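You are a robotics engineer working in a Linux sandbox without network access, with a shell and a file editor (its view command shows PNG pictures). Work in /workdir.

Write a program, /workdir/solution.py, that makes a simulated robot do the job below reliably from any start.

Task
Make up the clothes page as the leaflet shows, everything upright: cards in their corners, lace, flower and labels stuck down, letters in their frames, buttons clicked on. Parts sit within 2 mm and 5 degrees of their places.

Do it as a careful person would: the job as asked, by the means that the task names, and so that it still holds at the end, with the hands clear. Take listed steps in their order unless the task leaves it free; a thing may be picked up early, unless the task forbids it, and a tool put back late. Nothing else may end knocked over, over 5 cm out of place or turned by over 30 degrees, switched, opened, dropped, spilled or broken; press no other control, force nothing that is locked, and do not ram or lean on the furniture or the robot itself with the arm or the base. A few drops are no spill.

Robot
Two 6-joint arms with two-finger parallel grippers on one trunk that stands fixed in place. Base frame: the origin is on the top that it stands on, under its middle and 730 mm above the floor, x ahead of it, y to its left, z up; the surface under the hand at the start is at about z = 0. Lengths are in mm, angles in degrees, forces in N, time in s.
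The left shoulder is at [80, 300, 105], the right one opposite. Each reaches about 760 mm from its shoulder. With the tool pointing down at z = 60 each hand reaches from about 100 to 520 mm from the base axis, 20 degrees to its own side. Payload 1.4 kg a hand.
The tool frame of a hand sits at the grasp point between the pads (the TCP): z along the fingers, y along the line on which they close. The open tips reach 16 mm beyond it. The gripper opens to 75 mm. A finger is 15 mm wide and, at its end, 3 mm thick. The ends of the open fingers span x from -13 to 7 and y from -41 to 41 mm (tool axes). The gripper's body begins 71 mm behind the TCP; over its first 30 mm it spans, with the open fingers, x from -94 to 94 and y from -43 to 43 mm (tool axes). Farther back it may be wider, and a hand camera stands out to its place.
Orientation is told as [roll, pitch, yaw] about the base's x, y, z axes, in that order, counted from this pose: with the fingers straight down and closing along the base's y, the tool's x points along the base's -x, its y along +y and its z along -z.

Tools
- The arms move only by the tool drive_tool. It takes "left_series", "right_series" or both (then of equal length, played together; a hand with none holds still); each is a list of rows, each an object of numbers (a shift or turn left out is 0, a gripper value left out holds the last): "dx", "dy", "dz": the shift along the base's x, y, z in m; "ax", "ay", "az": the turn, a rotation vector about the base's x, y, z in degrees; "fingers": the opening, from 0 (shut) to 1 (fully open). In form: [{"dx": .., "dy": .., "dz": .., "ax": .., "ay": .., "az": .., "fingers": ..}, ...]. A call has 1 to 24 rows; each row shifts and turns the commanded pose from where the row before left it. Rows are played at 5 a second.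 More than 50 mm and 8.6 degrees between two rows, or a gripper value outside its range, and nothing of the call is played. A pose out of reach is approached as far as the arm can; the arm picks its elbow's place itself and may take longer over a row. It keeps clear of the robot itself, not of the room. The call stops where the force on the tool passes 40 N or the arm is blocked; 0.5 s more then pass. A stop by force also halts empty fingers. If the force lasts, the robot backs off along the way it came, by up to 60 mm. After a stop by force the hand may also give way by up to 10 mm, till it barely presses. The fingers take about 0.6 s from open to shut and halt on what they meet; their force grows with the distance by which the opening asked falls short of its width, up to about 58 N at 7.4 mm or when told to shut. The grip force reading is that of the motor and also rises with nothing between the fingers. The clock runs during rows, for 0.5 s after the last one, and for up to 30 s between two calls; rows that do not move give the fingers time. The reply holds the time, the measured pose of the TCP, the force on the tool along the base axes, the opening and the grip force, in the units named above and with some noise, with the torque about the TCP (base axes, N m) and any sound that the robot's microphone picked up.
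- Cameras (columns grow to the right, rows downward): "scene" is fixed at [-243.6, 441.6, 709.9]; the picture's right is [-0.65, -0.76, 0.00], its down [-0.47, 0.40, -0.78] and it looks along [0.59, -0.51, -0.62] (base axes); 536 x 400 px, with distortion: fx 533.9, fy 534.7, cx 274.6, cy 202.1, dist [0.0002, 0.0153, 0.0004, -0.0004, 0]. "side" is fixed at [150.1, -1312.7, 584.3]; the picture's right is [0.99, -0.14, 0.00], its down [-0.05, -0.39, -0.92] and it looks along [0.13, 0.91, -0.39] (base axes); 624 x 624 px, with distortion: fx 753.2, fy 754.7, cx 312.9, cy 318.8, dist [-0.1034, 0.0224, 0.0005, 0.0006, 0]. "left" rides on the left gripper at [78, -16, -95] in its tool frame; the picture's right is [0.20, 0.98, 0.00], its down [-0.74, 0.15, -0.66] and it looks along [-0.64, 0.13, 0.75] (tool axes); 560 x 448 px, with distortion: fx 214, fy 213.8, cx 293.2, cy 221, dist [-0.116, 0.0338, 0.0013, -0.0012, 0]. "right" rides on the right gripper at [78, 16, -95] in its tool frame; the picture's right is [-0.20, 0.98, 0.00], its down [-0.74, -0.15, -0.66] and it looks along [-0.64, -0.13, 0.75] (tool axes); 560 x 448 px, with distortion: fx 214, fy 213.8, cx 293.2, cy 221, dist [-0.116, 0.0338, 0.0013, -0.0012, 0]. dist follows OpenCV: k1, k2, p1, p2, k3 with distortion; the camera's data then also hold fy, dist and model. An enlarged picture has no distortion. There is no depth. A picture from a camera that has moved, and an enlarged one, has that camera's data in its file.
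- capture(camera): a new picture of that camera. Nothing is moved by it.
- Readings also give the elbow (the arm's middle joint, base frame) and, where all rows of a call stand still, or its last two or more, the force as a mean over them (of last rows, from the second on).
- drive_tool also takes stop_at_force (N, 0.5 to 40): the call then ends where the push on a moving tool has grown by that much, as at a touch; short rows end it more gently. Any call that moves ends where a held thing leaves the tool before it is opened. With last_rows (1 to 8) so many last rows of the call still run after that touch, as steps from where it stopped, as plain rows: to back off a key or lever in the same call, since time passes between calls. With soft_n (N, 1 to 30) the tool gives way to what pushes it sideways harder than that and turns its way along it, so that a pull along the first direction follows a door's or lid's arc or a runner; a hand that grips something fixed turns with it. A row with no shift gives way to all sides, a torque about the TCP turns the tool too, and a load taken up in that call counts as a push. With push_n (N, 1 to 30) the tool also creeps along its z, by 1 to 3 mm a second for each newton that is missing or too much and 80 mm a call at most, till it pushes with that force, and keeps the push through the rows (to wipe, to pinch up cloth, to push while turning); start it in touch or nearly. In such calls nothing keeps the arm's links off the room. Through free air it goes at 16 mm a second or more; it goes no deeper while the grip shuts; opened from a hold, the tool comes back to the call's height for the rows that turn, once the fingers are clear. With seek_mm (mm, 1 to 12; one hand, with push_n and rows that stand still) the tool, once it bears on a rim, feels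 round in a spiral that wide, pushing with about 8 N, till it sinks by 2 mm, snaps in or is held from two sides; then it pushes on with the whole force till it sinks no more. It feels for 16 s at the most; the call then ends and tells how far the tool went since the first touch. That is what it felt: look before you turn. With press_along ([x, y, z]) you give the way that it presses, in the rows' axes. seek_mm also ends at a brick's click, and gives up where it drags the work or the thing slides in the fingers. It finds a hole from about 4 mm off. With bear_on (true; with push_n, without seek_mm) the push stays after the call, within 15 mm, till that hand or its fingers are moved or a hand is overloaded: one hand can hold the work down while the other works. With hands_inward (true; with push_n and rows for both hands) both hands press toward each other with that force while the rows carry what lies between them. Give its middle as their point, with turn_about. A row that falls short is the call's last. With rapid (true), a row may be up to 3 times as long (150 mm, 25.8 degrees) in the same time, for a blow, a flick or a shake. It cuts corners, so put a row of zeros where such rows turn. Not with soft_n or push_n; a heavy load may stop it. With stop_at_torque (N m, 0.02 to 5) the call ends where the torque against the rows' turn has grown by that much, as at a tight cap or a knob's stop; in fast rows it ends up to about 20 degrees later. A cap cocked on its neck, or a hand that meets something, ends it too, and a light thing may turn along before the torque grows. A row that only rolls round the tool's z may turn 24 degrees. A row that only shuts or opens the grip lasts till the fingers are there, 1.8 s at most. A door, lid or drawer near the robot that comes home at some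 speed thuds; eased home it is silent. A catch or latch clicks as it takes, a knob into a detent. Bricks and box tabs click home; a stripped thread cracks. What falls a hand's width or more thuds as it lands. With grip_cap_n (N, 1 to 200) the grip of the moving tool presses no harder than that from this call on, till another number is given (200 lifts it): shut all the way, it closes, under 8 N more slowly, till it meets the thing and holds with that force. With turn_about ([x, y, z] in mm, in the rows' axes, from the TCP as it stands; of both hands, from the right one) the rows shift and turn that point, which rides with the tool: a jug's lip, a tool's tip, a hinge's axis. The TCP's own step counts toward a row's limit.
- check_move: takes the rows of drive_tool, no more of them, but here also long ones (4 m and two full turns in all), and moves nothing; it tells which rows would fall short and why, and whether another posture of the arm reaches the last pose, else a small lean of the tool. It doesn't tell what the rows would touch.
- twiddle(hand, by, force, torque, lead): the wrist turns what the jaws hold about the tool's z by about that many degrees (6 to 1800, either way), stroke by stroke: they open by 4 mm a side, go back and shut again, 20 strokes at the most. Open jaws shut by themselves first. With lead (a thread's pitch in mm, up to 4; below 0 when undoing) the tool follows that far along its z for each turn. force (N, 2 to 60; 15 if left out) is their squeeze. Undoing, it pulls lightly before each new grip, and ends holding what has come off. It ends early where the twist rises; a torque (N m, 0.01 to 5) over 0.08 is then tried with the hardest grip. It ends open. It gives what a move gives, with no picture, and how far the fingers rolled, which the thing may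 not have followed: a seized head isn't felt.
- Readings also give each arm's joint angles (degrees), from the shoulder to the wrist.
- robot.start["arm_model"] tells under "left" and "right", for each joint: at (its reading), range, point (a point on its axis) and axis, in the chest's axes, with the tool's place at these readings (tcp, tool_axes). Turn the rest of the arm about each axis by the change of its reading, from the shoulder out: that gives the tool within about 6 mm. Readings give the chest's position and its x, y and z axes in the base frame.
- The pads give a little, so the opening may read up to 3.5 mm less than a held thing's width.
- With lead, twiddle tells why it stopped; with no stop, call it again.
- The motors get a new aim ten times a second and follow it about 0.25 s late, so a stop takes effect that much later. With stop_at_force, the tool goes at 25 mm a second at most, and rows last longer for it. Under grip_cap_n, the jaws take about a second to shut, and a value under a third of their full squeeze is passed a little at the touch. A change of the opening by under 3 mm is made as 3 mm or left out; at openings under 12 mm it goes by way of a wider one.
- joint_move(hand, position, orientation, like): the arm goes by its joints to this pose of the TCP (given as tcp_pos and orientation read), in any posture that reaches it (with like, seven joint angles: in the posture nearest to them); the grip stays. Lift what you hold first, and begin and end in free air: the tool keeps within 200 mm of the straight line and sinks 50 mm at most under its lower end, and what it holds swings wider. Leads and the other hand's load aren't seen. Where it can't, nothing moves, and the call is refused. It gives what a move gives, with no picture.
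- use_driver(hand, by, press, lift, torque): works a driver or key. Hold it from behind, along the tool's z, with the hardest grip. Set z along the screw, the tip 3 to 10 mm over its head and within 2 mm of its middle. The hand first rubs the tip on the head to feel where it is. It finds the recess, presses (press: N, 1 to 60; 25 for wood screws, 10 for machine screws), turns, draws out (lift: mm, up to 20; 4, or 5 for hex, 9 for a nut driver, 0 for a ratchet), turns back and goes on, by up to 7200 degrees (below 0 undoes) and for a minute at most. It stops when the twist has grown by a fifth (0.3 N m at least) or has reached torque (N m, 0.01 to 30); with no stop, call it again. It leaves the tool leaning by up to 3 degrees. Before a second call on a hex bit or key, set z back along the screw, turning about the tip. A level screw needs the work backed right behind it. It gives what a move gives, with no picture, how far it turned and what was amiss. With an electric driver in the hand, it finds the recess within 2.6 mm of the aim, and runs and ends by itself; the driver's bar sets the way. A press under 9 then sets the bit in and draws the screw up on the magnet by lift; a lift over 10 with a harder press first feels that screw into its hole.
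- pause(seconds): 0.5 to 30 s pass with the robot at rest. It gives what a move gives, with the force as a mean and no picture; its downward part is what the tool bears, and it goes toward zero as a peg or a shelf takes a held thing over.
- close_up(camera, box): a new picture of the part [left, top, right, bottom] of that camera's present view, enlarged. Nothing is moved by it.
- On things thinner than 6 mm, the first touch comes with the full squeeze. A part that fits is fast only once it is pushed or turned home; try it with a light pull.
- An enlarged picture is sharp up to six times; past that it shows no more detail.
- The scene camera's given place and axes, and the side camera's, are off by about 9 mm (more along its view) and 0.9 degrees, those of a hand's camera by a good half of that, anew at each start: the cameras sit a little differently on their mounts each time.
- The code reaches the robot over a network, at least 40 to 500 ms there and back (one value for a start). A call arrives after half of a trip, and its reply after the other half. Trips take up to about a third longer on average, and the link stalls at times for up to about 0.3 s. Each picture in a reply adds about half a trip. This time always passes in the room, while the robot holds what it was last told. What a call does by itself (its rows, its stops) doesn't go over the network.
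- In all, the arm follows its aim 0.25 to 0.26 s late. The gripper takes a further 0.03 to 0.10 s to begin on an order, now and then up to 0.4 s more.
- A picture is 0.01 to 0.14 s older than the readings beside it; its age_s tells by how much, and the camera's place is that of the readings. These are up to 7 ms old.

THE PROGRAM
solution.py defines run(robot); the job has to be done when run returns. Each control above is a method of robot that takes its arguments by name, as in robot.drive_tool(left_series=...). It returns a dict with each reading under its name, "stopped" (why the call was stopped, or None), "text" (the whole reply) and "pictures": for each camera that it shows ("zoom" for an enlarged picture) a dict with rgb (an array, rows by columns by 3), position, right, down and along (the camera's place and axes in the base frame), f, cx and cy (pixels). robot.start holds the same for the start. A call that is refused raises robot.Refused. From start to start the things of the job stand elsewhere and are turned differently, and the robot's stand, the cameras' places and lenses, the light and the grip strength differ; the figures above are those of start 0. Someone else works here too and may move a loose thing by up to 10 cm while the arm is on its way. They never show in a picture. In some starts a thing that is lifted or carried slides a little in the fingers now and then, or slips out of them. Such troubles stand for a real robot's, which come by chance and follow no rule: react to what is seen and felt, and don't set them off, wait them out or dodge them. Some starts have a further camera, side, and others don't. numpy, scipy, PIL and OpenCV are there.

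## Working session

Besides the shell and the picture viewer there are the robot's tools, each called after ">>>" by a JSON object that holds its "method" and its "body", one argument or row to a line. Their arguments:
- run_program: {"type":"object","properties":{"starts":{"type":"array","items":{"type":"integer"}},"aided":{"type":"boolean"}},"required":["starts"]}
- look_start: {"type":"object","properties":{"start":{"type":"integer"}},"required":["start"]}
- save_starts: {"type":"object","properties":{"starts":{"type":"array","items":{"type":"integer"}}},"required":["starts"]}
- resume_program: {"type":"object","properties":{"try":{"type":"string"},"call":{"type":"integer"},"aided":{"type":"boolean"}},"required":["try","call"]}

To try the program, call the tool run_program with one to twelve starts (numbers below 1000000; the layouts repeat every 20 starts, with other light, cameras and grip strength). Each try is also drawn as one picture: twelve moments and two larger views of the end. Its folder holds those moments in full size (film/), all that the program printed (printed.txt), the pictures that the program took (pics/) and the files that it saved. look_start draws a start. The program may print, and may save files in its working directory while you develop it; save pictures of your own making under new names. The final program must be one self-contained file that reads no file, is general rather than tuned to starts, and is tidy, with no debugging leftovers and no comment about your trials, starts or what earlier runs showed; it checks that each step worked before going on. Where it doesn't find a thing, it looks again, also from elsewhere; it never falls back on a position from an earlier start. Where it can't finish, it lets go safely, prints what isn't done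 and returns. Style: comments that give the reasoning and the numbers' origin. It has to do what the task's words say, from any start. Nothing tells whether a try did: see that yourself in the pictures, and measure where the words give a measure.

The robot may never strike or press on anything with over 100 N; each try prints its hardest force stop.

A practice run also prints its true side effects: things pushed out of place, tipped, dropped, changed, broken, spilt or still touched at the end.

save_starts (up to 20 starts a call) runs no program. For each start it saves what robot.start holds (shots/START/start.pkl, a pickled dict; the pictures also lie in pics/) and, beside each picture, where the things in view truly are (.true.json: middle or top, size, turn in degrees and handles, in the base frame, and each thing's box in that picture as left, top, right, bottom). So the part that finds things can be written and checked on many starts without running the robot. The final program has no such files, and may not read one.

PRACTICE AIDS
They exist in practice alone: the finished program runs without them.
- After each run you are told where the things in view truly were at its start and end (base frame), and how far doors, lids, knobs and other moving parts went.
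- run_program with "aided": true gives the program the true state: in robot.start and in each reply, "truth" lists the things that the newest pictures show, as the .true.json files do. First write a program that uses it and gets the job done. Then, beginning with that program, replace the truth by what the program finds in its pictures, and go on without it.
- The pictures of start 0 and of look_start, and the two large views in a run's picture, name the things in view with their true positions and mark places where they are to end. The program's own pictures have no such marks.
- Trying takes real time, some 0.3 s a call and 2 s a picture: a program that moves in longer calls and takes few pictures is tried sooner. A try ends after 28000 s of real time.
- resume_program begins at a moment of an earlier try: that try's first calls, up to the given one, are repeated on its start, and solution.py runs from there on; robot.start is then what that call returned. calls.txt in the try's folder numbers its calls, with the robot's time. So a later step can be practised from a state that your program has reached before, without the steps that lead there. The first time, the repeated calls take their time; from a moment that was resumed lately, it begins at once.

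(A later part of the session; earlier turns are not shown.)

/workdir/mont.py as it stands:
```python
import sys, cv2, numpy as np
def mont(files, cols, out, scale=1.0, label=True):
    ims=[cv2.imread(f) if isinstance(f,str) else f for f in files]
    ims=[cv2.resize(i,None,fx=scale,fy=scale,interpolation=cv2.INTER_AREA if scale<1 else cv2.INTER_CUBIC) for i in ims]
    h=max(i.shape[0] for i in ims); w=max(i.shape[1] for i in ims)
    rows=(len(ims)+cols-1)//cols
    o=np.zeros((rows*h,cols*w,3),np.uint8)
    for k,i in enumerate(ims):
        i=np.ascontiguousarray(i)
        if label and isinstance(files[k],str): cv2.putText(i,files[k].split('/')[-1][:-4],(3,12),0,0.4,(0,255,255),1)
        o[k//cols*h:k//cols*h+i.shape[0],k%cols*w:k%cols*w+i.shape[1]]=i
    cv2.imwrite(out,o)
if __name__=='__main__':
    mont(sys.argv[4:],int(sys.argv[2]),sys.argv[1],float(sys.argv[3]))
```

View /workdir/v/a.png

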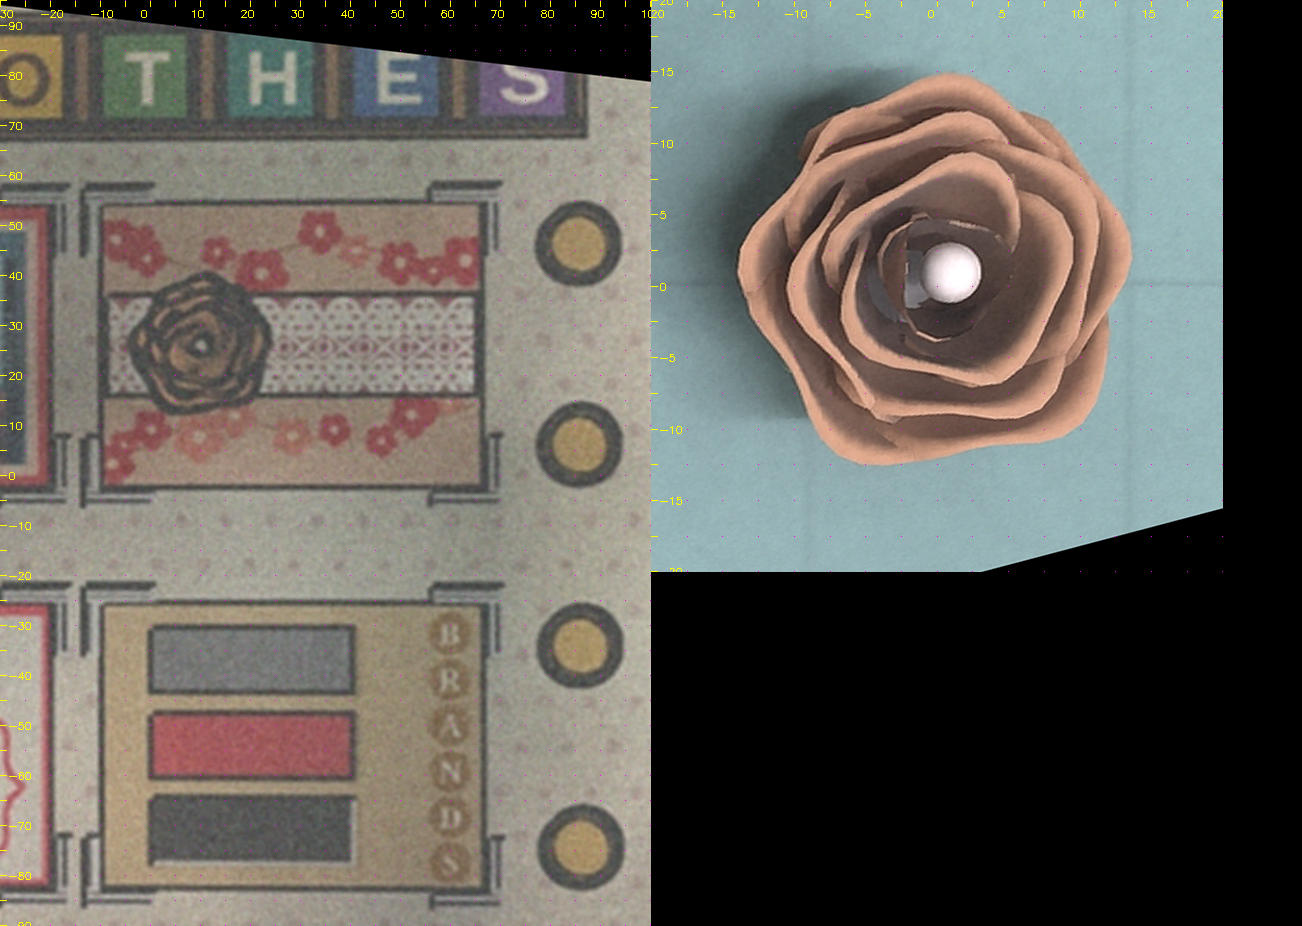

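```bash
cd /workdir && ls -la . src dev runs && cat src/00_head.py src/10_geometry.py src/15_kit.py
```

```text
.:
total 52
drwxr-xr-x  9 agent agent 4096 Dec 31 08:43 .
drwxr-xr-x 22 root  root  4096 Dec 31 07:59 ..
drwxr-xr-x  2 agent agent 4096 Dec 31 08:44 dev
-rw-r--r--  1 agent agent  786 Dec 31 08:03 mont.py
drwxr-xr-x  2 agent agent 4096 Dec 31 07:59 pics
drwxr-xr-x 10 agent agent 4096 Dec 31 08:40 runs
drwxr-xr-x 22 agent agent 4096 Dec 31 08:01 shots
-rw-r--r--  1 agent agent 6708 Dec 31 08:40 solution.py
drwxr-xr-x  2 agent agent 4096 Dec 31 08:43 src
drwxr-xr-x  3 agent agent 4096 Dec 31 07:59 start0
drwxr-xr-x  2 agent agent 4096 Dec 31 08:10 v

dev:
total 52
drwxr-xr-x 2 agent agent 4096 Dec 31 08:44 .
drwxr-xr-x 9 agent agent 4096 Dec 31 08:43 ..
-rw-r--r-- 1 agent agent 4279 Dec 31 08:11 base0.py
-rw-r--r-- 1 agent agent 1559 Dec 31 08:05 e1.py
-rw-r--r-- 1 agent agent 1977 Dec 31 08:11 e2.py
-rw-r--r-- 1 agent agent 1376 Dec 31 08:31 e3.py
-rw-r--r-- 1 agent agent 1585 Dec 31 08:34 e4.py
-rw-r--r-- 1 agent agent 2429 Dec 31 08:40 e5.py
-rw-r--r-- 1 agent agent  517 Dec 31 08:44 err0.pkl
-rw-r--r-- 1 agent agent 1423 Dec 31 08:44 lib.py
-rw-r--r-- 1 agent agent 7831 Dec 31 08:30 vis0.py

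runs:
total 40
drwxr-xr-x 10 agent agent 4096 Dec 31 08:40 .
drwxr-xr-x  9 agent agent 4096 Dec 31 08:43 ..
drwxr-xr-x  4 agent agent 4096 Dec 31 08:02 002_start12
drwxr-xr-x  4 agent agent 4096 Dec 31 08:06 003_start0
drwxr-xr-x  4 agent agent 4096 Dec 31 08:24 004_start0
drwxr-xr-x  4 agent agent 4096 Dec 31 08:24 004_start3
drwxr-xr-x  4 agent agent 4096 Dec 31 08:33 005_start0
drwxr-xr-x  4 agent agent 4096 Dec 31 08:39 006_start0
drwxr-xr-x  4 agent agent 4096 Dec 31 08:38 006_start3
drwxr-xr-x  4 agent agent 4096 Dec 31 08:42 007_start0

src:
total 36
drwxr-xr-x 2 agent agent 4096 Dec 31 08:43 .
drwxr-xr-x 9 agent agent 4096 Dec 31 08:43 ..
-rw-r--r-- 1 agent agent  260 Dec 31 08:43 00_head.py
-rw-r--r-- 1 agent agent 2151 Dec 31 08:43 10_geometry.py
-rw-r--r-- 1 agent agent  763 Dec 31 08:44 15_kit.py
-rw-r--r-- 1 agent agent 7615 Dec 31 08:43 20_view.py
-rw-r--r-- 1 agent agent 7918 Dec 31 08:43 30_model.py
"""Makes up the clothes page."""
import itertools

import cv2
import numpy as np
from numpy.linalg import norm
from scipy.spatial import cKDTree
from scipy.spatial.transform import Rotation

cv2.setNumThreads(1)
DEGREE = np.pi / 180
UP = np.array([0.0, 0, 1])


# ---------------------------------------------------------------------------------------------
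# Rigid motions
# ---------------------------------------------------------------------------------------------

def rot(*vector):
    """Rotation matrix of a rotation vector in degrees."""
    return cv2.Rodrigues(np.radians(np.array(vector, float).ravel()))[0]


def turn_of(matrix):
    """Rotation vector, in degrees, of a rotation matrix or pose."""
    return np.degrees(Rotation.from_matrix(matrix[..., :3, :3]).as_rotvec())


def pose(place=(0, 0, 0), axes=None):
    out = np.eye(4)
    out[:3, 3] = place
    if axes is not None:
        out[:3, :3] = axes
    return out


def inverse(frame):
    return pose(-frame[:3, 3] @ frame[:3, :3], frame[:3, :3].T)


def apply(frame, points):
    return np.asarray(points, float) @ frame[:3, :3].T + frame[:3, 3]


def moved(frame, step):
    """The frame shifted by step[:3] and turned about its own origin by step[3:] (outer axes)."""
    axes = rot(step[3:]) @ frame[:3, :3] if len(step) > 3 else frame[:3, :3]
    return pose(frame[:3, 3] + np.asarray(step[:3]), axes)


def raised(frame, height):
    return moved(frame, (0, 0, height))


def gap(frame, goal):
    """The step for which moved(frame, step) is the goal."""
    return np.r_[goal[:3, 3] - frame[:3, 3], turn_of(goal[:3, :3] @ frame[:3, :3].T)]


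def cross_matrix(v):
    return np.array([[0, -v[2], v[1]], [v[2], 0, -v[0]], [-v[1], v[0], 0.0]])


def robust_fit(residuals, start, stiffness, scale, rounds=6):
    """Gauss-Newton fit of a pose. Residuals beyond `scale` fade out (Cauchy weights), and
    `stiffness`, an inverse covariance, ties the pose to `start`."""
    step = np.zeros(6)
    for _ in range(rounds):
        now = residuals(moved(start, step))
        slopes = np.array([residuals(moved(start, step + d)) - now for d in 0.01 * np.eye(6)]) / 0.01
        weighted = slopes / (scale ** 2 + now ** 2)
        change = np.linalg.solve(weighted @ slopes.T + stiffness, -weighted @ now - stiffness @ step)
        step += change
        if np.abs(change).max() < 0.01:
            break
    return moved(start, step)

JOINTS = [0, 1, 3, 4, 5, 6]
TIP_BEYOND_TCP = 16
STRAIGHT_ELBOW = 30
BASE_GUESS = pose((-45, -330, -22), rot(0, 0, 90))
BLACK = 5
DOT_PITCH = 8.989
DOTS = np.array([(x, 99.16 - DOT_PITCH * row, 0) for row in range(23)
                 for x in np.arange(-92.39 - DOT_PITCH / 2 * (row % 2), 99, DOT_PITCH)])
DOT_TREE = cKDTree(DOTS)
FEWEST_DOTS = 8
RIM_HEIGHT = 3
RIMS = []
for cx in (-57,29):
    for cy in (26,-54):
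        for sx in(-1,1):
            for sy in(-1,1):
                RIMS.append((cx+sx*40,cy+sy*24.5,1.5,7)); RIMS.append((cx+sx*34.5,cy+sy*30.5,7,1.5))
RIMS+=[(0,80+11,87.5,1.5),(0,80-11,87.5,1.5)]+[(-62.5+25*i,80,2.6,11) for i in range(6)]+[(-86,80,1.5,11),(86,80,1.5,11)]
RIMS=[(np.array([x-a,y-b]),np.array([x+a,y+b])) for x,y,a,b in RIMS]
```

```bash
cd /workdir && cat src/20_view.py src/30_model.py dev/lib.py
```

```text
# ---------------------------------------------------------------------------------------------
# Pictures
# ---------------------------------------------------------------------------------------------

def read_pose(reply, side):
    turn = Rotation.from_euler("xyz", reply[side + "_orientation"], degrees=True)
    return pose(reply[side + "_tcp_pos"], turn.as_matrix() @ np.diag([-1.0, 1, -1]))


def camera_pose(picture):
    axes = np.c_[picture["right"], picture["down"], picture["along"]]
    return pose(picture["position"], rot(turn_of(axes)))


def blur(image, sigma):
    return cv2.GaussianBlur(image, (0, 0), sigma)


def disc(radius):
    return cv2.getStructuringElement(cv2.MORPH_ELLIPSE, (2 * int(round(radius)) + 1,) * 2)


def sheet(low, high, pitch, height=0.0):
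    """A level grid of points, indexed [y, x]."""
    x, y = np.meshgrid(*(np.arange(a, b + pitch / 2, pitch) for a, b in zip(low, high)))
    return np.dstack([x, y, np.full(x.shape, height)])


class View:
    """A picture with its lens and its camera's pose in the page frame."""

    def __init__(self, picture, camera):
        self.rgb = np.ascontiguousarray(picture["rgb"])
        self.size = np.array(self.rgb.shape[1::-1])
        self.focal = np.array([picture["f"], picture.get("fy", picture["f"])], float)
        # The robot counts from the first pixel's corner, OpenCV from its middle.
        self.centre = np.array([picture["cx"], picture["cy"]]) - 0.5
        self.distortion = np.array(picture.get("dist", np.zeros(5)), float)
        self.camera = camera
        self.clear = np.ones(self.rgb.shape[:2], np.uint8)
        self.white = np.ones(3, np.float32)

    def project(self, points, camera=None):
        camera = self.camera if camera is None else camera
        local = (np.asarray(points, float) - camera[:3, 3]) @ camera[:3, :3]
        flat = np.clip(local[..., :2] / np.maximum(local[..., 2:], 1), -8, 8)
        if self.distortion.any():
            k1, k2, p1, p2, k3 = self.distortion
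            x, y = flat[..., 0], flat[..., 1]
            r2 = x * x + y * y
            gain = 1 + r2 * (k1 + r2 * (k2 + r2 * k3))
            flat = np.stack([x * gain + 2 * p1 * x * y + p2 * (r2 + 2 * x * x),
                             y * gain + p1 * (r2 + 2 * y * y) + 2 * p2 * x * y], -1)
        return np.clip(flat * self.focal + self.centre, -9999, 9999)

    def rays(self, pixels):
        """Directions in the page frame in which these pixels look."""
        flat = (np.asarray(pixels, float).reshape(-1, 1, 2) - self.centre) / self.focal
        flat = cv2.undistortPointsIter(flat, np.eye(3), self.distortion, None, None, (3, 40, 1e-9))
        return np.c_[flat[:, 0], np.ones(len(flat))] @ self.camera[:3, :3].T

    def on_level(self, pixels, height):
        rays = self.rays(pixels)
        return self.camera[:3, 3] + rays * (height - self.camera[2, 3]) / np.minimum(rays[:, 2:], -0.01)

    @staticmethod
    def at(image, pixels):
        grid = np.float32(pixels).reshape(-1, pixels.shape[-2], 2)
        values = cv2.remap(image, grid, None, cv2.INTER_LINEAR)
        return values.reshape(pixels.shape[:-1] + image.shape[2:])

    def colours(self, pixels):
        """Log colours against the page's white, in which a shadow only adds a constant; and
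        whether each pixel shows the room rather than the gripper."""
        values = np.log((self.at(self.rgb, pixels).astype(np.float32) + BLACK) / self.white)
        return values, self.at(self.clear, pixels) > 0

    def sample(self, points):
        return self.colours(self.project(points))


# ---------------------------------------------------------------------------------------------
# The page's polka dots tell where a camera is
# ---------------------------------------------------------------------------------------------

def find_dots(view, reach):
    """Pixels of all that looks like a dot within `reach` of the page's supposed middle."""
    pitch = 0.4
    grid = sheet((-reach, -reach), (reach, reach), pitch)
    colours, seen = view.sample(grid)
    # Pink ink takes away green and blue, by about a fifth; anything darker is an edge.
    ink = 0.6 * colours[..., 1] + 0.4 * colours[..., 2]
    score = blur(ink, 1.5 / pitch) - blur(ink, 0.7 / pitch)
    smooth, around = blur(ink, 0.5 / pitch), disc(3 / pitch)
    good = ((cv2.dilate(smooth, around) - cv2.erode(smooth, around) < 0.36)
            & (cv2.erode(np.uint8(seen), around, borderValue=0) > 0)
            & (score > 0.025) & (score == cv2.dilate(score, around)))
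    y, x = np.nonzero(good)
    points = grid[y, x]
    for axis, (dy, dx) in enumerate(((0, 1), (1, 0))):
        before, here, after = score[y - dy, x - dx], score[y, x], score[y + dy, x + dx]
        points[:, axis] += pitch * (before - after) / (2 * (before - 2 * here + after) - 1e-9)
    return view.project(points)


def fit_dots(view, pixels, stiffness):
    """Corrects a camera pose that is within 4 mm or so; gives the number of dots that agree."""
    if len(pixels) < FEWEST_DOTS:
        return 0
    guess = view.camera
    seen = view.on_level(pixels, 0)
    offsets = DOTS[DOT_TREE.query(seen)[1]] - seen
    votes = (norm(offsets[:, None] - offsets, axis=2) < 0.7).sum(axis=1)
    view.camera = moved(guess, offsets[votes.argmax()])
    for limit in (1.5, 0.7):
        distance, nearest = DOT_TREE.query(view.on_level(pixels, 0))
        dots, spots = DOTS[nearest[distance < limit]], pixels[distance < limit]
        view.camera = robust_fit(lambda camera: (view.project(dots, camera) - spots).ravel(),
                                 guess, stiffness, 0.3, rounds=10)
    agreeing = int((DOT_TREE.query(view.on_level(pixels, 0))[0] < 0.25).sum())
    if agreeing < FEWEST_DOTS:
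        view.camera = guess
        return 0
    return agreeing


def find_page(view):
    """Finds the camera's pose from a guess that may be off by 10 degrees and 150 mm."""
    pixels = find_dots(view, 240)
    if len(pixels) < 60:
        return False
    # The steps between neighbouring dots fix the camera's turn and height.
    steps = DOT_PITCH * np.array([(1, 0), (-1, 0), (0.5, 1), (-0.5, 1), (0.5, -1), (-0.5, -1)])
    for limit in (3, 2, 1):
        seen = view.on_level(pixels, 0)[:, :2]
        pairs = cKDTree(seen).query_pairs(1.4 * DOT_PITCH, output_type="ndarray")
        miss = norm((seen[pairs[:, 1]] - seen[pairs[:, 0]])[:, None] - steps, axis=2)
        close = miss.min(axis=1, initial=9) < limit
        if close.sum() < 60:
            return False
        pairs, wanted = pairs[close], steps[miss.argmin(axis=1)[close]]

        def residuals(camera):
            view.camera = camera
            spots = view.on_level(pixels, 0)[:, :2]
            return (spots[pairs[:, 1]] - spots[pairs[:, 0]] - wanted).ravel()
        view.camera = robust_fit(residuals, view.camera, 1e-3 * np.eye(6), 0.3)

    # The dark corners and frames tell which dot is which.
    drawing = np.zeros((211, 211), np.float32)
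    for low, high in RIMS:
        cv2.rectangle(drawing, np.int32(np.round(low) + 105), np.int32(np.round(high) + 105), -1, -1)
    colours, seen = view.sample(sheet((-270, -210), (270, 210), 1, RIM_HEIGHT / 2))
    edges = np.clip(blur(colours[..., 1], 1.2) - blur(colours[..., 1], 4), -0.4, 0.4)
    edges *= cv2.erode(np.uint8(seen), disc(7))
    match = cv2.matchTemplate(edges, blur(drawing, 1.2) - blur(drawing, 4), cv2.TM_CCORR)
    x, y = cv2.minMaxLoc(match)[3]
    view.camera = moved(view.camera, (165 - x, 105 - y, 0))
    lattice = pixels[np.unique(pairs)]
    return fit_dots(view, lattice, 1e-3 * np.eye(6)) > 0.7 * len(lattice)


# ---------------------------------------------------------------------------------------------
# Where the hand truly is
# ---------------------------------------------------------------------------------------------

class ArmModel:
    """Maps motor angles to the true pose of the hand camera in the page frame.

    The readings are off by degrees, so the arm's stand, the joints' zeros, the wrist's sag and
    the camera's mount are fitted to the poses that the page's dots give."""

    # How far the 6 stand, 6 zero, 2 sag and 6 mount figures may be off (mm, degrees).
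    DOUBT = np.array([150, 60, 15, 1, 1, 5] + [3] * 6 + [0.3] * 2 + [5] * 3 + [0.6] * 3, float)
    # Play between motor and link, which no reading shows (degrees).
    PLAY = np.array([0.13, 0.04, 0.04, 0.06, 0.12, 0.08])

    def __init__(self, start, side):
        told = start["arm_model"][side]
        chest = pose(start["chest position"], np.array(start["chest axes"]).T)
        self.at = np.array(told["at"])[JOINTS]
        self.low, self.high = np.array(told["range"])[JOINTS].T
        self.points = apply(chest, np.array(told["point"])[JOINTS])
        axes = np.array(told["axis"])[JOINTS] @ chest[:3, :3].T
        self.axes = axes / norm(axes, axis=1)[:, None]
        self.tool = chest @ pose(told["tcp"], rot(turn_of(np.array(told["tool_axes"]).T)))
        self.mount = inverse(read_pose(start, side)) @ camera_pose(start["pictures"][side])
        self.fingertips = inverse(self.mount) @ pose((0, 0, TIP_BEYOND_TCP))
        self.errors = np.zeros(len(self.DOUBT))
        self.doubt = np.diag(self.DOUBT ** 2)
        self.sightings = []

    def chain(self, angles):
        """Tool pose, and a point on and the direction of each joint axis, in the base frame."""
        axes, shift, points, directions = np.eye(3), np.zeros(3), [], []
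        for point, axis, angle in zip(self.points, self.axes, angles - self.at):
            points.append(axes @ point + shift)
            directions.append(axes @ axis)
            axes = axes @ cv2.Rodrigues(axis * (angle * DEGREE))[0]
            shift = points[-1] - axes @ point
        return pose(shift, axes) @ self.tool, np.array(points), np.array(directions)

    @staticmethod
    def jacobian(place, points, directions):
        """Step of a frame at `place` per degree of each joint."""
        arm = place - points
        sweep = (directions[:, [1, 2, 0]] * arm[:, [2, 0, 1]]
                 - directions[:, [2, 0, 1]] * arm[:, [1, 2, 0]])
        return np.vstack([sweep.T * DEGREE, directions.T])

    def told(self, angles):
        """The TCP as the robot itself reckons it, and its Jacobian."""
        tool, points, directions = self.chain(angles)
        return tool, self.jacobian(tool[:3, 3], points, directions)

    def camera(self, angles):
        """True camera pose, and its slopes by the fitted figures."""
        _, points, directions = self.chain(angles)
        # The hand's weight hangs about 1.6 times as far out from the wrist as the roll joint.
        levers = self.jacobian(points[3] + 1.6 * (points[5] - points[3]), points, directions)[2, 3:5]
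        true = angles + self.errors[6:12]
        true[3:5] += self.errors[12:14] * levers
        tool, points, directions = self.chain(true)
        stand = self.stand()
        camera = stand @ tool @ self.mount @ moved(np.eye(4), self.errors[14:])
        joints = self.jacobian(camera[:3, 3], apply(stand, points), directions @ stand[:3, :3].T)
        by_stand = np.eye(6)
        by_stand[:3, 3:] = -cross_matrix(camera[:3, 3] - stand[:3, 3]) * DEGREE
        by_mount = np.kron(np.eye(2), camera[:3, :3])
        return camera, np.hstack([by_stand, joints, joints[:, 3:5] * levers, by_mount])

    def stand(self):
        return moved(BASE_GUESS, self.errors[:6])

    def hand(self, angles):
        """True hand frame (tool axes, origin between the fingertips), and its Jacobian."""
        camera, slopes = self.camera(angles)
        hand = camera @ self.fingertips
        joints = slopes[:, 6:12].copy()
        joints[:3] -= cross_matrix(hand[:3, 3] - camera[:3, 3]) @ joints[3:] * DEGREE
        return hand, joints

    def scatter(self, slopes):
        """Covariance of one camera pose: the joints' play, and what the model leaves out."""
        play = slopes[:, 6:12] * self.PLAY
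        return play @ play.T + np.diag([0.25] * 3 + [0.05] * 3) ** 2

    def learn(self, angles, camera):
        """Adds one true camera pose and refits the errors to all of them."""
        self.sightings.append((angles, camera))
        for _ in range(3 if len(self.sightings) < 6 else 1):
            firmness, pull = np.diag(self.DOUBT ** -2), -self.errors / self.DOUBT ** 2
            for seen_at, seen in self.sightings:
                guess, slopes = self.camera(seen_at)
                miss, weight = gap(guess, seen), np.linalg.inv(self.scatter(slopes))
                if len(self.sightings) > 6:
                    weight = weight / max(1, miss @ weight @ miss / 20)
                firmness += slopes.T @ weight @ slopes
                pull += slopes.T @ weight @ miss
            self.doubt = np.linalg.inv(firmness)
            self.errors = self.errors + self.doubt @ pull

    @staticmethod
    def solve(forward, goal, angles):
        """Damped Newton inverse of `forward`; None if the goal is beyond the arm's length."""
        weights = np.array([1, 1, 1, 3.5, 3.5, 3.5])
        for _ in range(25):
            now, slopes = forward(angles)
            miss, slopes = gap(now, goal) * weights, slopes * weights[:, None]
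            if norm(miss) < 0.01:
                return angles
            change = slopes.T @ np.linalg.solve(slopes @ slopes.T + 0.002 * np.eye(6), miss)
            angles = angles + change * min(1, 30 / np.abs(change).max())
        return None

    def postures(self, hands):
        """Motor angles for many true hand poses at once, in closed form; NaN beyond reach.

        Shoulder, elbow and wrist pitch turn in one upright plane, and the last two axes meet
        in a point of that plane."""
        shoulder_at = np.array([0, 0, 90, 90, 90, 0.0])
        tool, points, directions = self.chain(shoulder_at)
        wrist = np.r_[points[5, :2], points[4, 2]]
        hand_in_tool = self.mount @ moved(np.eye(4), self.errors[14:]) @ self.fingertips
        tools = inverse(self.stand()) @ np.reshape(hands, (-1, 4, 4)) @ inverse(hand_in_tool)
        centre = tools[:, :3, :3] @ apply(inverse(tool), wrist) + tools[:, :3, 3] - points[0]
        swing = np.arctan2(centre[:, 1], centre[:, 0])
        in_plane = Rotation.from_rotvec(-swing[:, None] * UP).as_matrix() @ tools[:, :3, :3]
        pitch, lean, roll = Rotation.from_matrix(in_plane @ tool[:3, :3].T).as_euler("YXZ").T

        # In the plane, a link is a complex number (up + i * out) that a joint turns.
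        upper, fore, last, first = ((b - a) @ (1j, 0, 1) for a, b in (
            points[1:3], points[2:4], (points[3], wrist), points[0:2]))
        span = centre[:, 2] + 1j * norm(centre[:, :2], axis=1) - first - last * np.exp(1j * pitch)
        cosine = (abs(span) ** 2 - abs(upper) ** 2 - abs(fore) ** 2) / (2 * abs(upper * fore))
        elbow = np.arccos(np.where(abs(cosine) < 1, cosine, np.nan)) - np.angle(fore / upper)
        shoulder = np.angle(span / (upper + fore * np.exp(1j * elbow)))
        turns = np.degrees(np.c_[swing, shoulder, elbow, pitch - shoulder - elbow, lean, roll])
        senses = np.sign(directions[range(6), [2, 1, 1, 1, 0, 2]])
        return shoulder_at + turns * senses - self.errors[6:12]

    def spare(self, hands):
        """Degrees left to the nearest joint limit; the stretched elbow counts as one."""
        angles = self.postures(hands)
        low = np.maximum(self.low, [-110, -88, STRAIGHT_ELBOW, -88, 2, -118])
        return np.nan_to_num(np.minimum(angles - low, self.high - angles).min(axis=1), nan=-90)
import os
os.environ['OMP_NUM_THREADS']=os.environ['OPENBLAS_NUM_THREADS']='1'
import sys, glob, pickle, time, json; sys.path[:0]=['/workdir/dev','/workdir']
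for f in sorted(glob.glob('/workdir/src/*.py')): exec(compile(open(f).read(),f,'exec'))
from mont import mont
from vis0 import grid as gridlab, save, load
np.set_printoptions(precision=2, suppress=True, linewidth=170)
def start(i): return pickle.load(open(f'/workdir/shots/{i}/start.pkl','rb'))
def orth(v,F,x0,x1,y0,y1,res,step=None,lab=1,gain=1):
    o=cv2.remap(v.rgb,np.float32(v.project(apply(F,sheet((x0,y0),(x1,y1),res)[::-1]))),None,cv2.INTER_CUBIC)
    o=np.clip(o*float(gain),0,255).astype(np.uint8)
    return gridlab(o,x0,y1,res,step,lab) if step else o
def M(ims,cols,out='a.png',scale=1.0): mont([np.ascontiguousarray(i[...,::-1]) for i in ims],cols,'/workdir/v/'+out,scale)
def views7():
    log=load('007_start0'); S=start(0); E=pickle.load(open('/workdir/dev/err0.pkl','rb')); V={}; models={}
    for s in E: models[s]=ArmModel(S,s); models[s].errors=E[s]
    for k,e in enumerate(log):
        if e['kind']!='pic': continue
        m=models[e['side']]; q=m.solve(m.told,camera_pose(e['pic'])@inverse(m.mount),e['q']); c,sl=m.camera(q); v=View(e['pic'],c)
        v.n=fit_dots(v,find_dots(v,104),np.linalg.inv(m.scatter(sl))); v.e=e; V[k]=v
        if e['tag']=='n': last=v
        elif not v.n and last.n: v.camera=last.camera
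    return V,models
```

```bash
cd /workdir && cat dev/base0.py; cat dev/e5.py
```

```text
import time, pickle, os
import numpy as np, cv2
from scipy.spatial.transform import Rotation as Rot
np.set_printoptions(precision=2, suppress=True, linewidth=160)
DOWN = np.diag([-1.0, 1.0, -1.0])
JI=[0,1,3,4,5,6]
def rv(v): return cv2.Rodrigues(np.radians(np.asarray(v,float)))[0]
def rvec(R): return np.degrees(Rot.from_matrix(R).as_rotvec())
def rpy(r,p,y): return Rot.from_euler('xyz',[r,p,y],degrees=True).as_matrix()@DOWN
def to_rpy(R): return Rot.from_matrix(R@DOWN).as_euler('xyz',degrees=True)
def T(R,p):
    M=np.eye(4); M[:3,:3]=R; M[:3,3]=p; return M
class Kin:
    def __init__(s,m,chest):
        s.q0=np.array(m['at'])[JI]; s.rng=np.array(m['range'])[JI]
        s.pt=np.array(m['point'])[JI]+chest; s.ax=np.array(m['axis'])[JI]
        s.ax/=np.linalg.norm(s.ax,axis=1)[:,None]
        R=Rot.from_matrix(np.array(m['tool_axes']).T).as_matrix()
        s.T0=T(R,np.array(m['tcp'])+chest)
    def fk(s,q,full=False):
        M=np.eye(4); P=[];A=[]
        for i in range(6):
            P.append(M[:3,:3]@s.pt[i]+M[:3,3]);A.append(M[:3,:3]@s.ax[i])
            R=rv(s.ax[i]*(q[i]-s.q0[i])); M=M@T(R,s.pt[i]-R@s.pt[i])
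        M=M@s.T0
        return (M,np.array(P),np.array(A)) if full else M
    def ik(s,M,q=None):
        q=s.q0.copy() if q is None else np.array(q,float)
        for it in range(60):
            C,P,A=s.fk(q,True)
            e=np.r_[M[:3,3]-C[:3,3],200*np.radians(rvec(M[:3,:3]@C[:3,:3].T))]
            if np.linalg.norm(e)<0.01: return q
            J=np.vstack([np.cross(A,C[:3,3]-P).T,200*A.T])
            d=np.degrees(J.T@np.linalg.solve(J@J.T+4*np.eye(6),e))
            q=q+d*min(1,20/np.abs(d).max())
        return None
    def margin(s,M):
        q=s.ik(M)
        if q is None: return -99,None
        return min((q-s.rng[:,0]).min(),(s.rng[:,1]-q).min()),q
class Arm:
    def __init__(s,robot,side,log):
        s.r=robot; s.side=side; s.log=log
        s.read(robot.start); s.cmd=s.pose.copy()
    def read(s,r):
        s.last=r; k=s.side+'_'
        s.pose=T(rpy(*r[k+'orientation']),r[k+'tcp_pos']); s.q=np.array(r[k+'joint angles'])[JI]
        s.force=np.array(r[k+'force']); s.width=r[k+'gripper_width']; s.gf=r[k+'gripper_force']; s.t=r['t']
    def drive(s,rows,**kw):
        r=s.r.drive_tool(**{s.side+'_series':rows},**kw); s.read(r)
        for w in rows:
            s.cmd[:3,3]+=[1000*w.get(a,0) for a in('dx','dy','dz')]
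            s.cmd[:3,:3]=rv([w.get(a,0) for a in('ax','ay','az')])@s.cmd[:3,:3]
        s.log.append(dict(kind='move',side=s.side,cmd=s.cmd.copy(),pose=s.pose.copy(),q=s.q.copy(),force=s.force,width=s.width,text=r['text'],stopped=r['stopped']))
        print(s.side[0],'t%.1f'%s.t,'cmd',s.cmd[:3,3],to_rpy(s.cmd[:3,:3]),'err',s.pose[:3,3]-s.cmd[:3,3],rvec(s.pose[:3,:3]@s.cmd[:3,:3].T),'F',s.force,'w',s.width,s.gf,r['stopped'] or '')
        return r
    def goto(s,M,step=30,astep=6,fingers=None,still=0,**kw):
        d=M[:3,3]-s.cmd[:3,3]; a=rvec(M[:3,:3]@s.cmd[:3,:3].T)
        n=int(max(1,np.ceil(np.linalg.norm(d)/step),np.ceil(np.linalg.norm(a)/astep)))
        row=dict(zip(('dx','dy','dz','ax','ay','az'),map(float,np.r_[d/1000,a]/n)))
        if fingers is not None: row['fingers']=fingers
        rows=[row]*n+[{}]*still
        while rows:
            r=s.drive(rows[:24],**kw); rows=rows[24:]
            if r['stopped']: break
        return r
    def shot(s,box=None,tag=''):
        r=s.r.capture(camera=s.side) if box is None else s.r.close_up(camera=s.side,box=[int(b) for b in box])
        p=dict(list(r['pictures'].values())[0])
        s.log.append(dict(kind='pic',side=s.side,pic=p,box=box,pose=s.pose.copy(),q=s.q.copy(),width=s.width,tag=tag,truth=r.get('truth'),force=s.force))
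        return p
def project(p,P):
    d=np.atleast_2d(np.array(P,float))-p['position']
    z=d@p['along']; x=d@p['right']/z; y=d@p['down']/z
    if 'dist' in p:
        k1,k2,p1,p2,k3=p['dist']; r2=x*x+y*y; g=1+k1*r2+k2*r2*r2
        x,y=x*g+2*p1*x*y+p2*(r2+2*x*x),y*g+p1*(r2+2*y*y)+2*p2*x*y
    return np.c_[p['cx']+p['f']*x,p['cy']+p.get('fy',p['f'])*y]
def boxat(u,v,zoom):
    w=560/zoom;h=448/zoom
    u=np.clip(u,w/2,560-w/2);v=np.clip(v,h/2,448-h/2)
    return [u-w/2,v-h/2,u+w/2,v+h/2]
def tool(yaw,tilt=0,roll=0):
    return rv([0,0,yaw])@rv([0,-tilt,0])@rv([roll,0,0])@DOWN
def run(robot):
    log=[]
    L=Arm(robot,'left',log); R=Arm(robot,'right',log)
    import io,contextlib
    Y=[t for t in robot.start['truth'] if t['name']=='style card'][0]['centre'][1]-205
    def B(X,Yp,Z=0): return np.array([338+Yp,Y-X,21+Z])
    def go(a,p,*o): a.goto(T(tool(*o),p),step=40,astep=8,still=3); return a.shot(tag='n')
    def z(a,p,P,zoom,tag):
        u,v=project(p,P)[0]; a.shot(boxat(u,v+10,zoom),tag=tag)
    try:
      with contextlib.redirect_stdout(io.StringIO()):
        p=go(R,B(30,-70,40),0)
        for w in (1.0,0.5,0.25,0.1):
            R.drive([{'fingers':w}]); R.shot(boxat(300,200,3 if w>0.6 else 6),tag='tips')
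        R.drive([{'fingers':1.0}])
        p=go(R,B(40,30,25),0,20); z(R,p,B(86.5,6.5),6,'stud'); z(R,p,B(-13,-3),5,'br'); z(R,p,B(50,80),6,'frame')
        p=go(R,B(40,110,35),0,0); z(R,p,B(86.5,46.5),6,'stud'); z(R,p,B(-13,55),5,'br'); z(R,p,B(50,80),5,'frame')
        p=go(R,B(130,150,75),0,15); 
        R.shot(boxat(305,225,4),tag='leaf');R.shot(boxat(305,225,6),tag='leaf')
        p=go(R,B(160,20,50),0,0); z(R,p,B(175,0,10),4,'label'); z(R,p,B(143,-40,5),6,'button')
        p=go(R,B(310,20,50),0,0); z(R,p,B(260,0,10),4,'label'); z(R,p,B(345,0,10),4,'label')
        p=go(R,B(260,30,45),0,30); z(R,p,B(260,0,10),3,'label')
        p=go(R,B(150,-20,45),80,30); z(R,p,B(175,0,10),4,'label'); z(R,p,B(143,-40,5),6,'button')
        p=go(R,B(230,150,60),0,0); z(R,p,B(221,123,10),6,'tile'); z(R,p,B(230,219,-10),6,'tile')
        go(R,[330,-300,120],0)
        p=go(L,B(-260,-20,70),0,0); z(L,p,B(-195,-80,15),5,'flower'); z(L,p,B(-310,-80,8),3,'lace')
        p=go(L,B(-195,-60,55),0,30); z(L,p,B(-195,-80,10),4,'flower')
        p=go(L,B(-300,-80,45),-80,30); z(L,p,B(-310,-80,5),3,'lace')
        p=go(L,B(-320,15,45),-80,30); z(L,p,B(-340,15,5),2.5,'card')
        p=go(L,B(-270,60,90),0,0); z(L,p,B(-205,15,9),3,'card'); z(L,p,B(-330,15,9),3,'card')
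        p=go(L,B(-270,130,70),0,0); z(L,p,B(-205,115,9),3,'card'); z(L,p,B(-330,115,9),3,'card')
        p=go(L,B(-30,-70,40),0)
        for w in (1.0,0.5,0.25,0.1):
            L.drive([{'fingers':w}]); L.shot(boxat(290,200,3 if w>0.6 else 6),tag='tips')
        L.drive([{'fingers':1.0}])
        p=go(L,[300,70,110],-90,30)
        for yaw in (0,90):
            go(R,[300,-80,130],yaw,0); z(L,p,[300,-50,150],4,'finger'); z(L,p,[300,-50,125],6,'finger')
    finally:
        pickle.dump(log,open('log.pkl','wb'))
```

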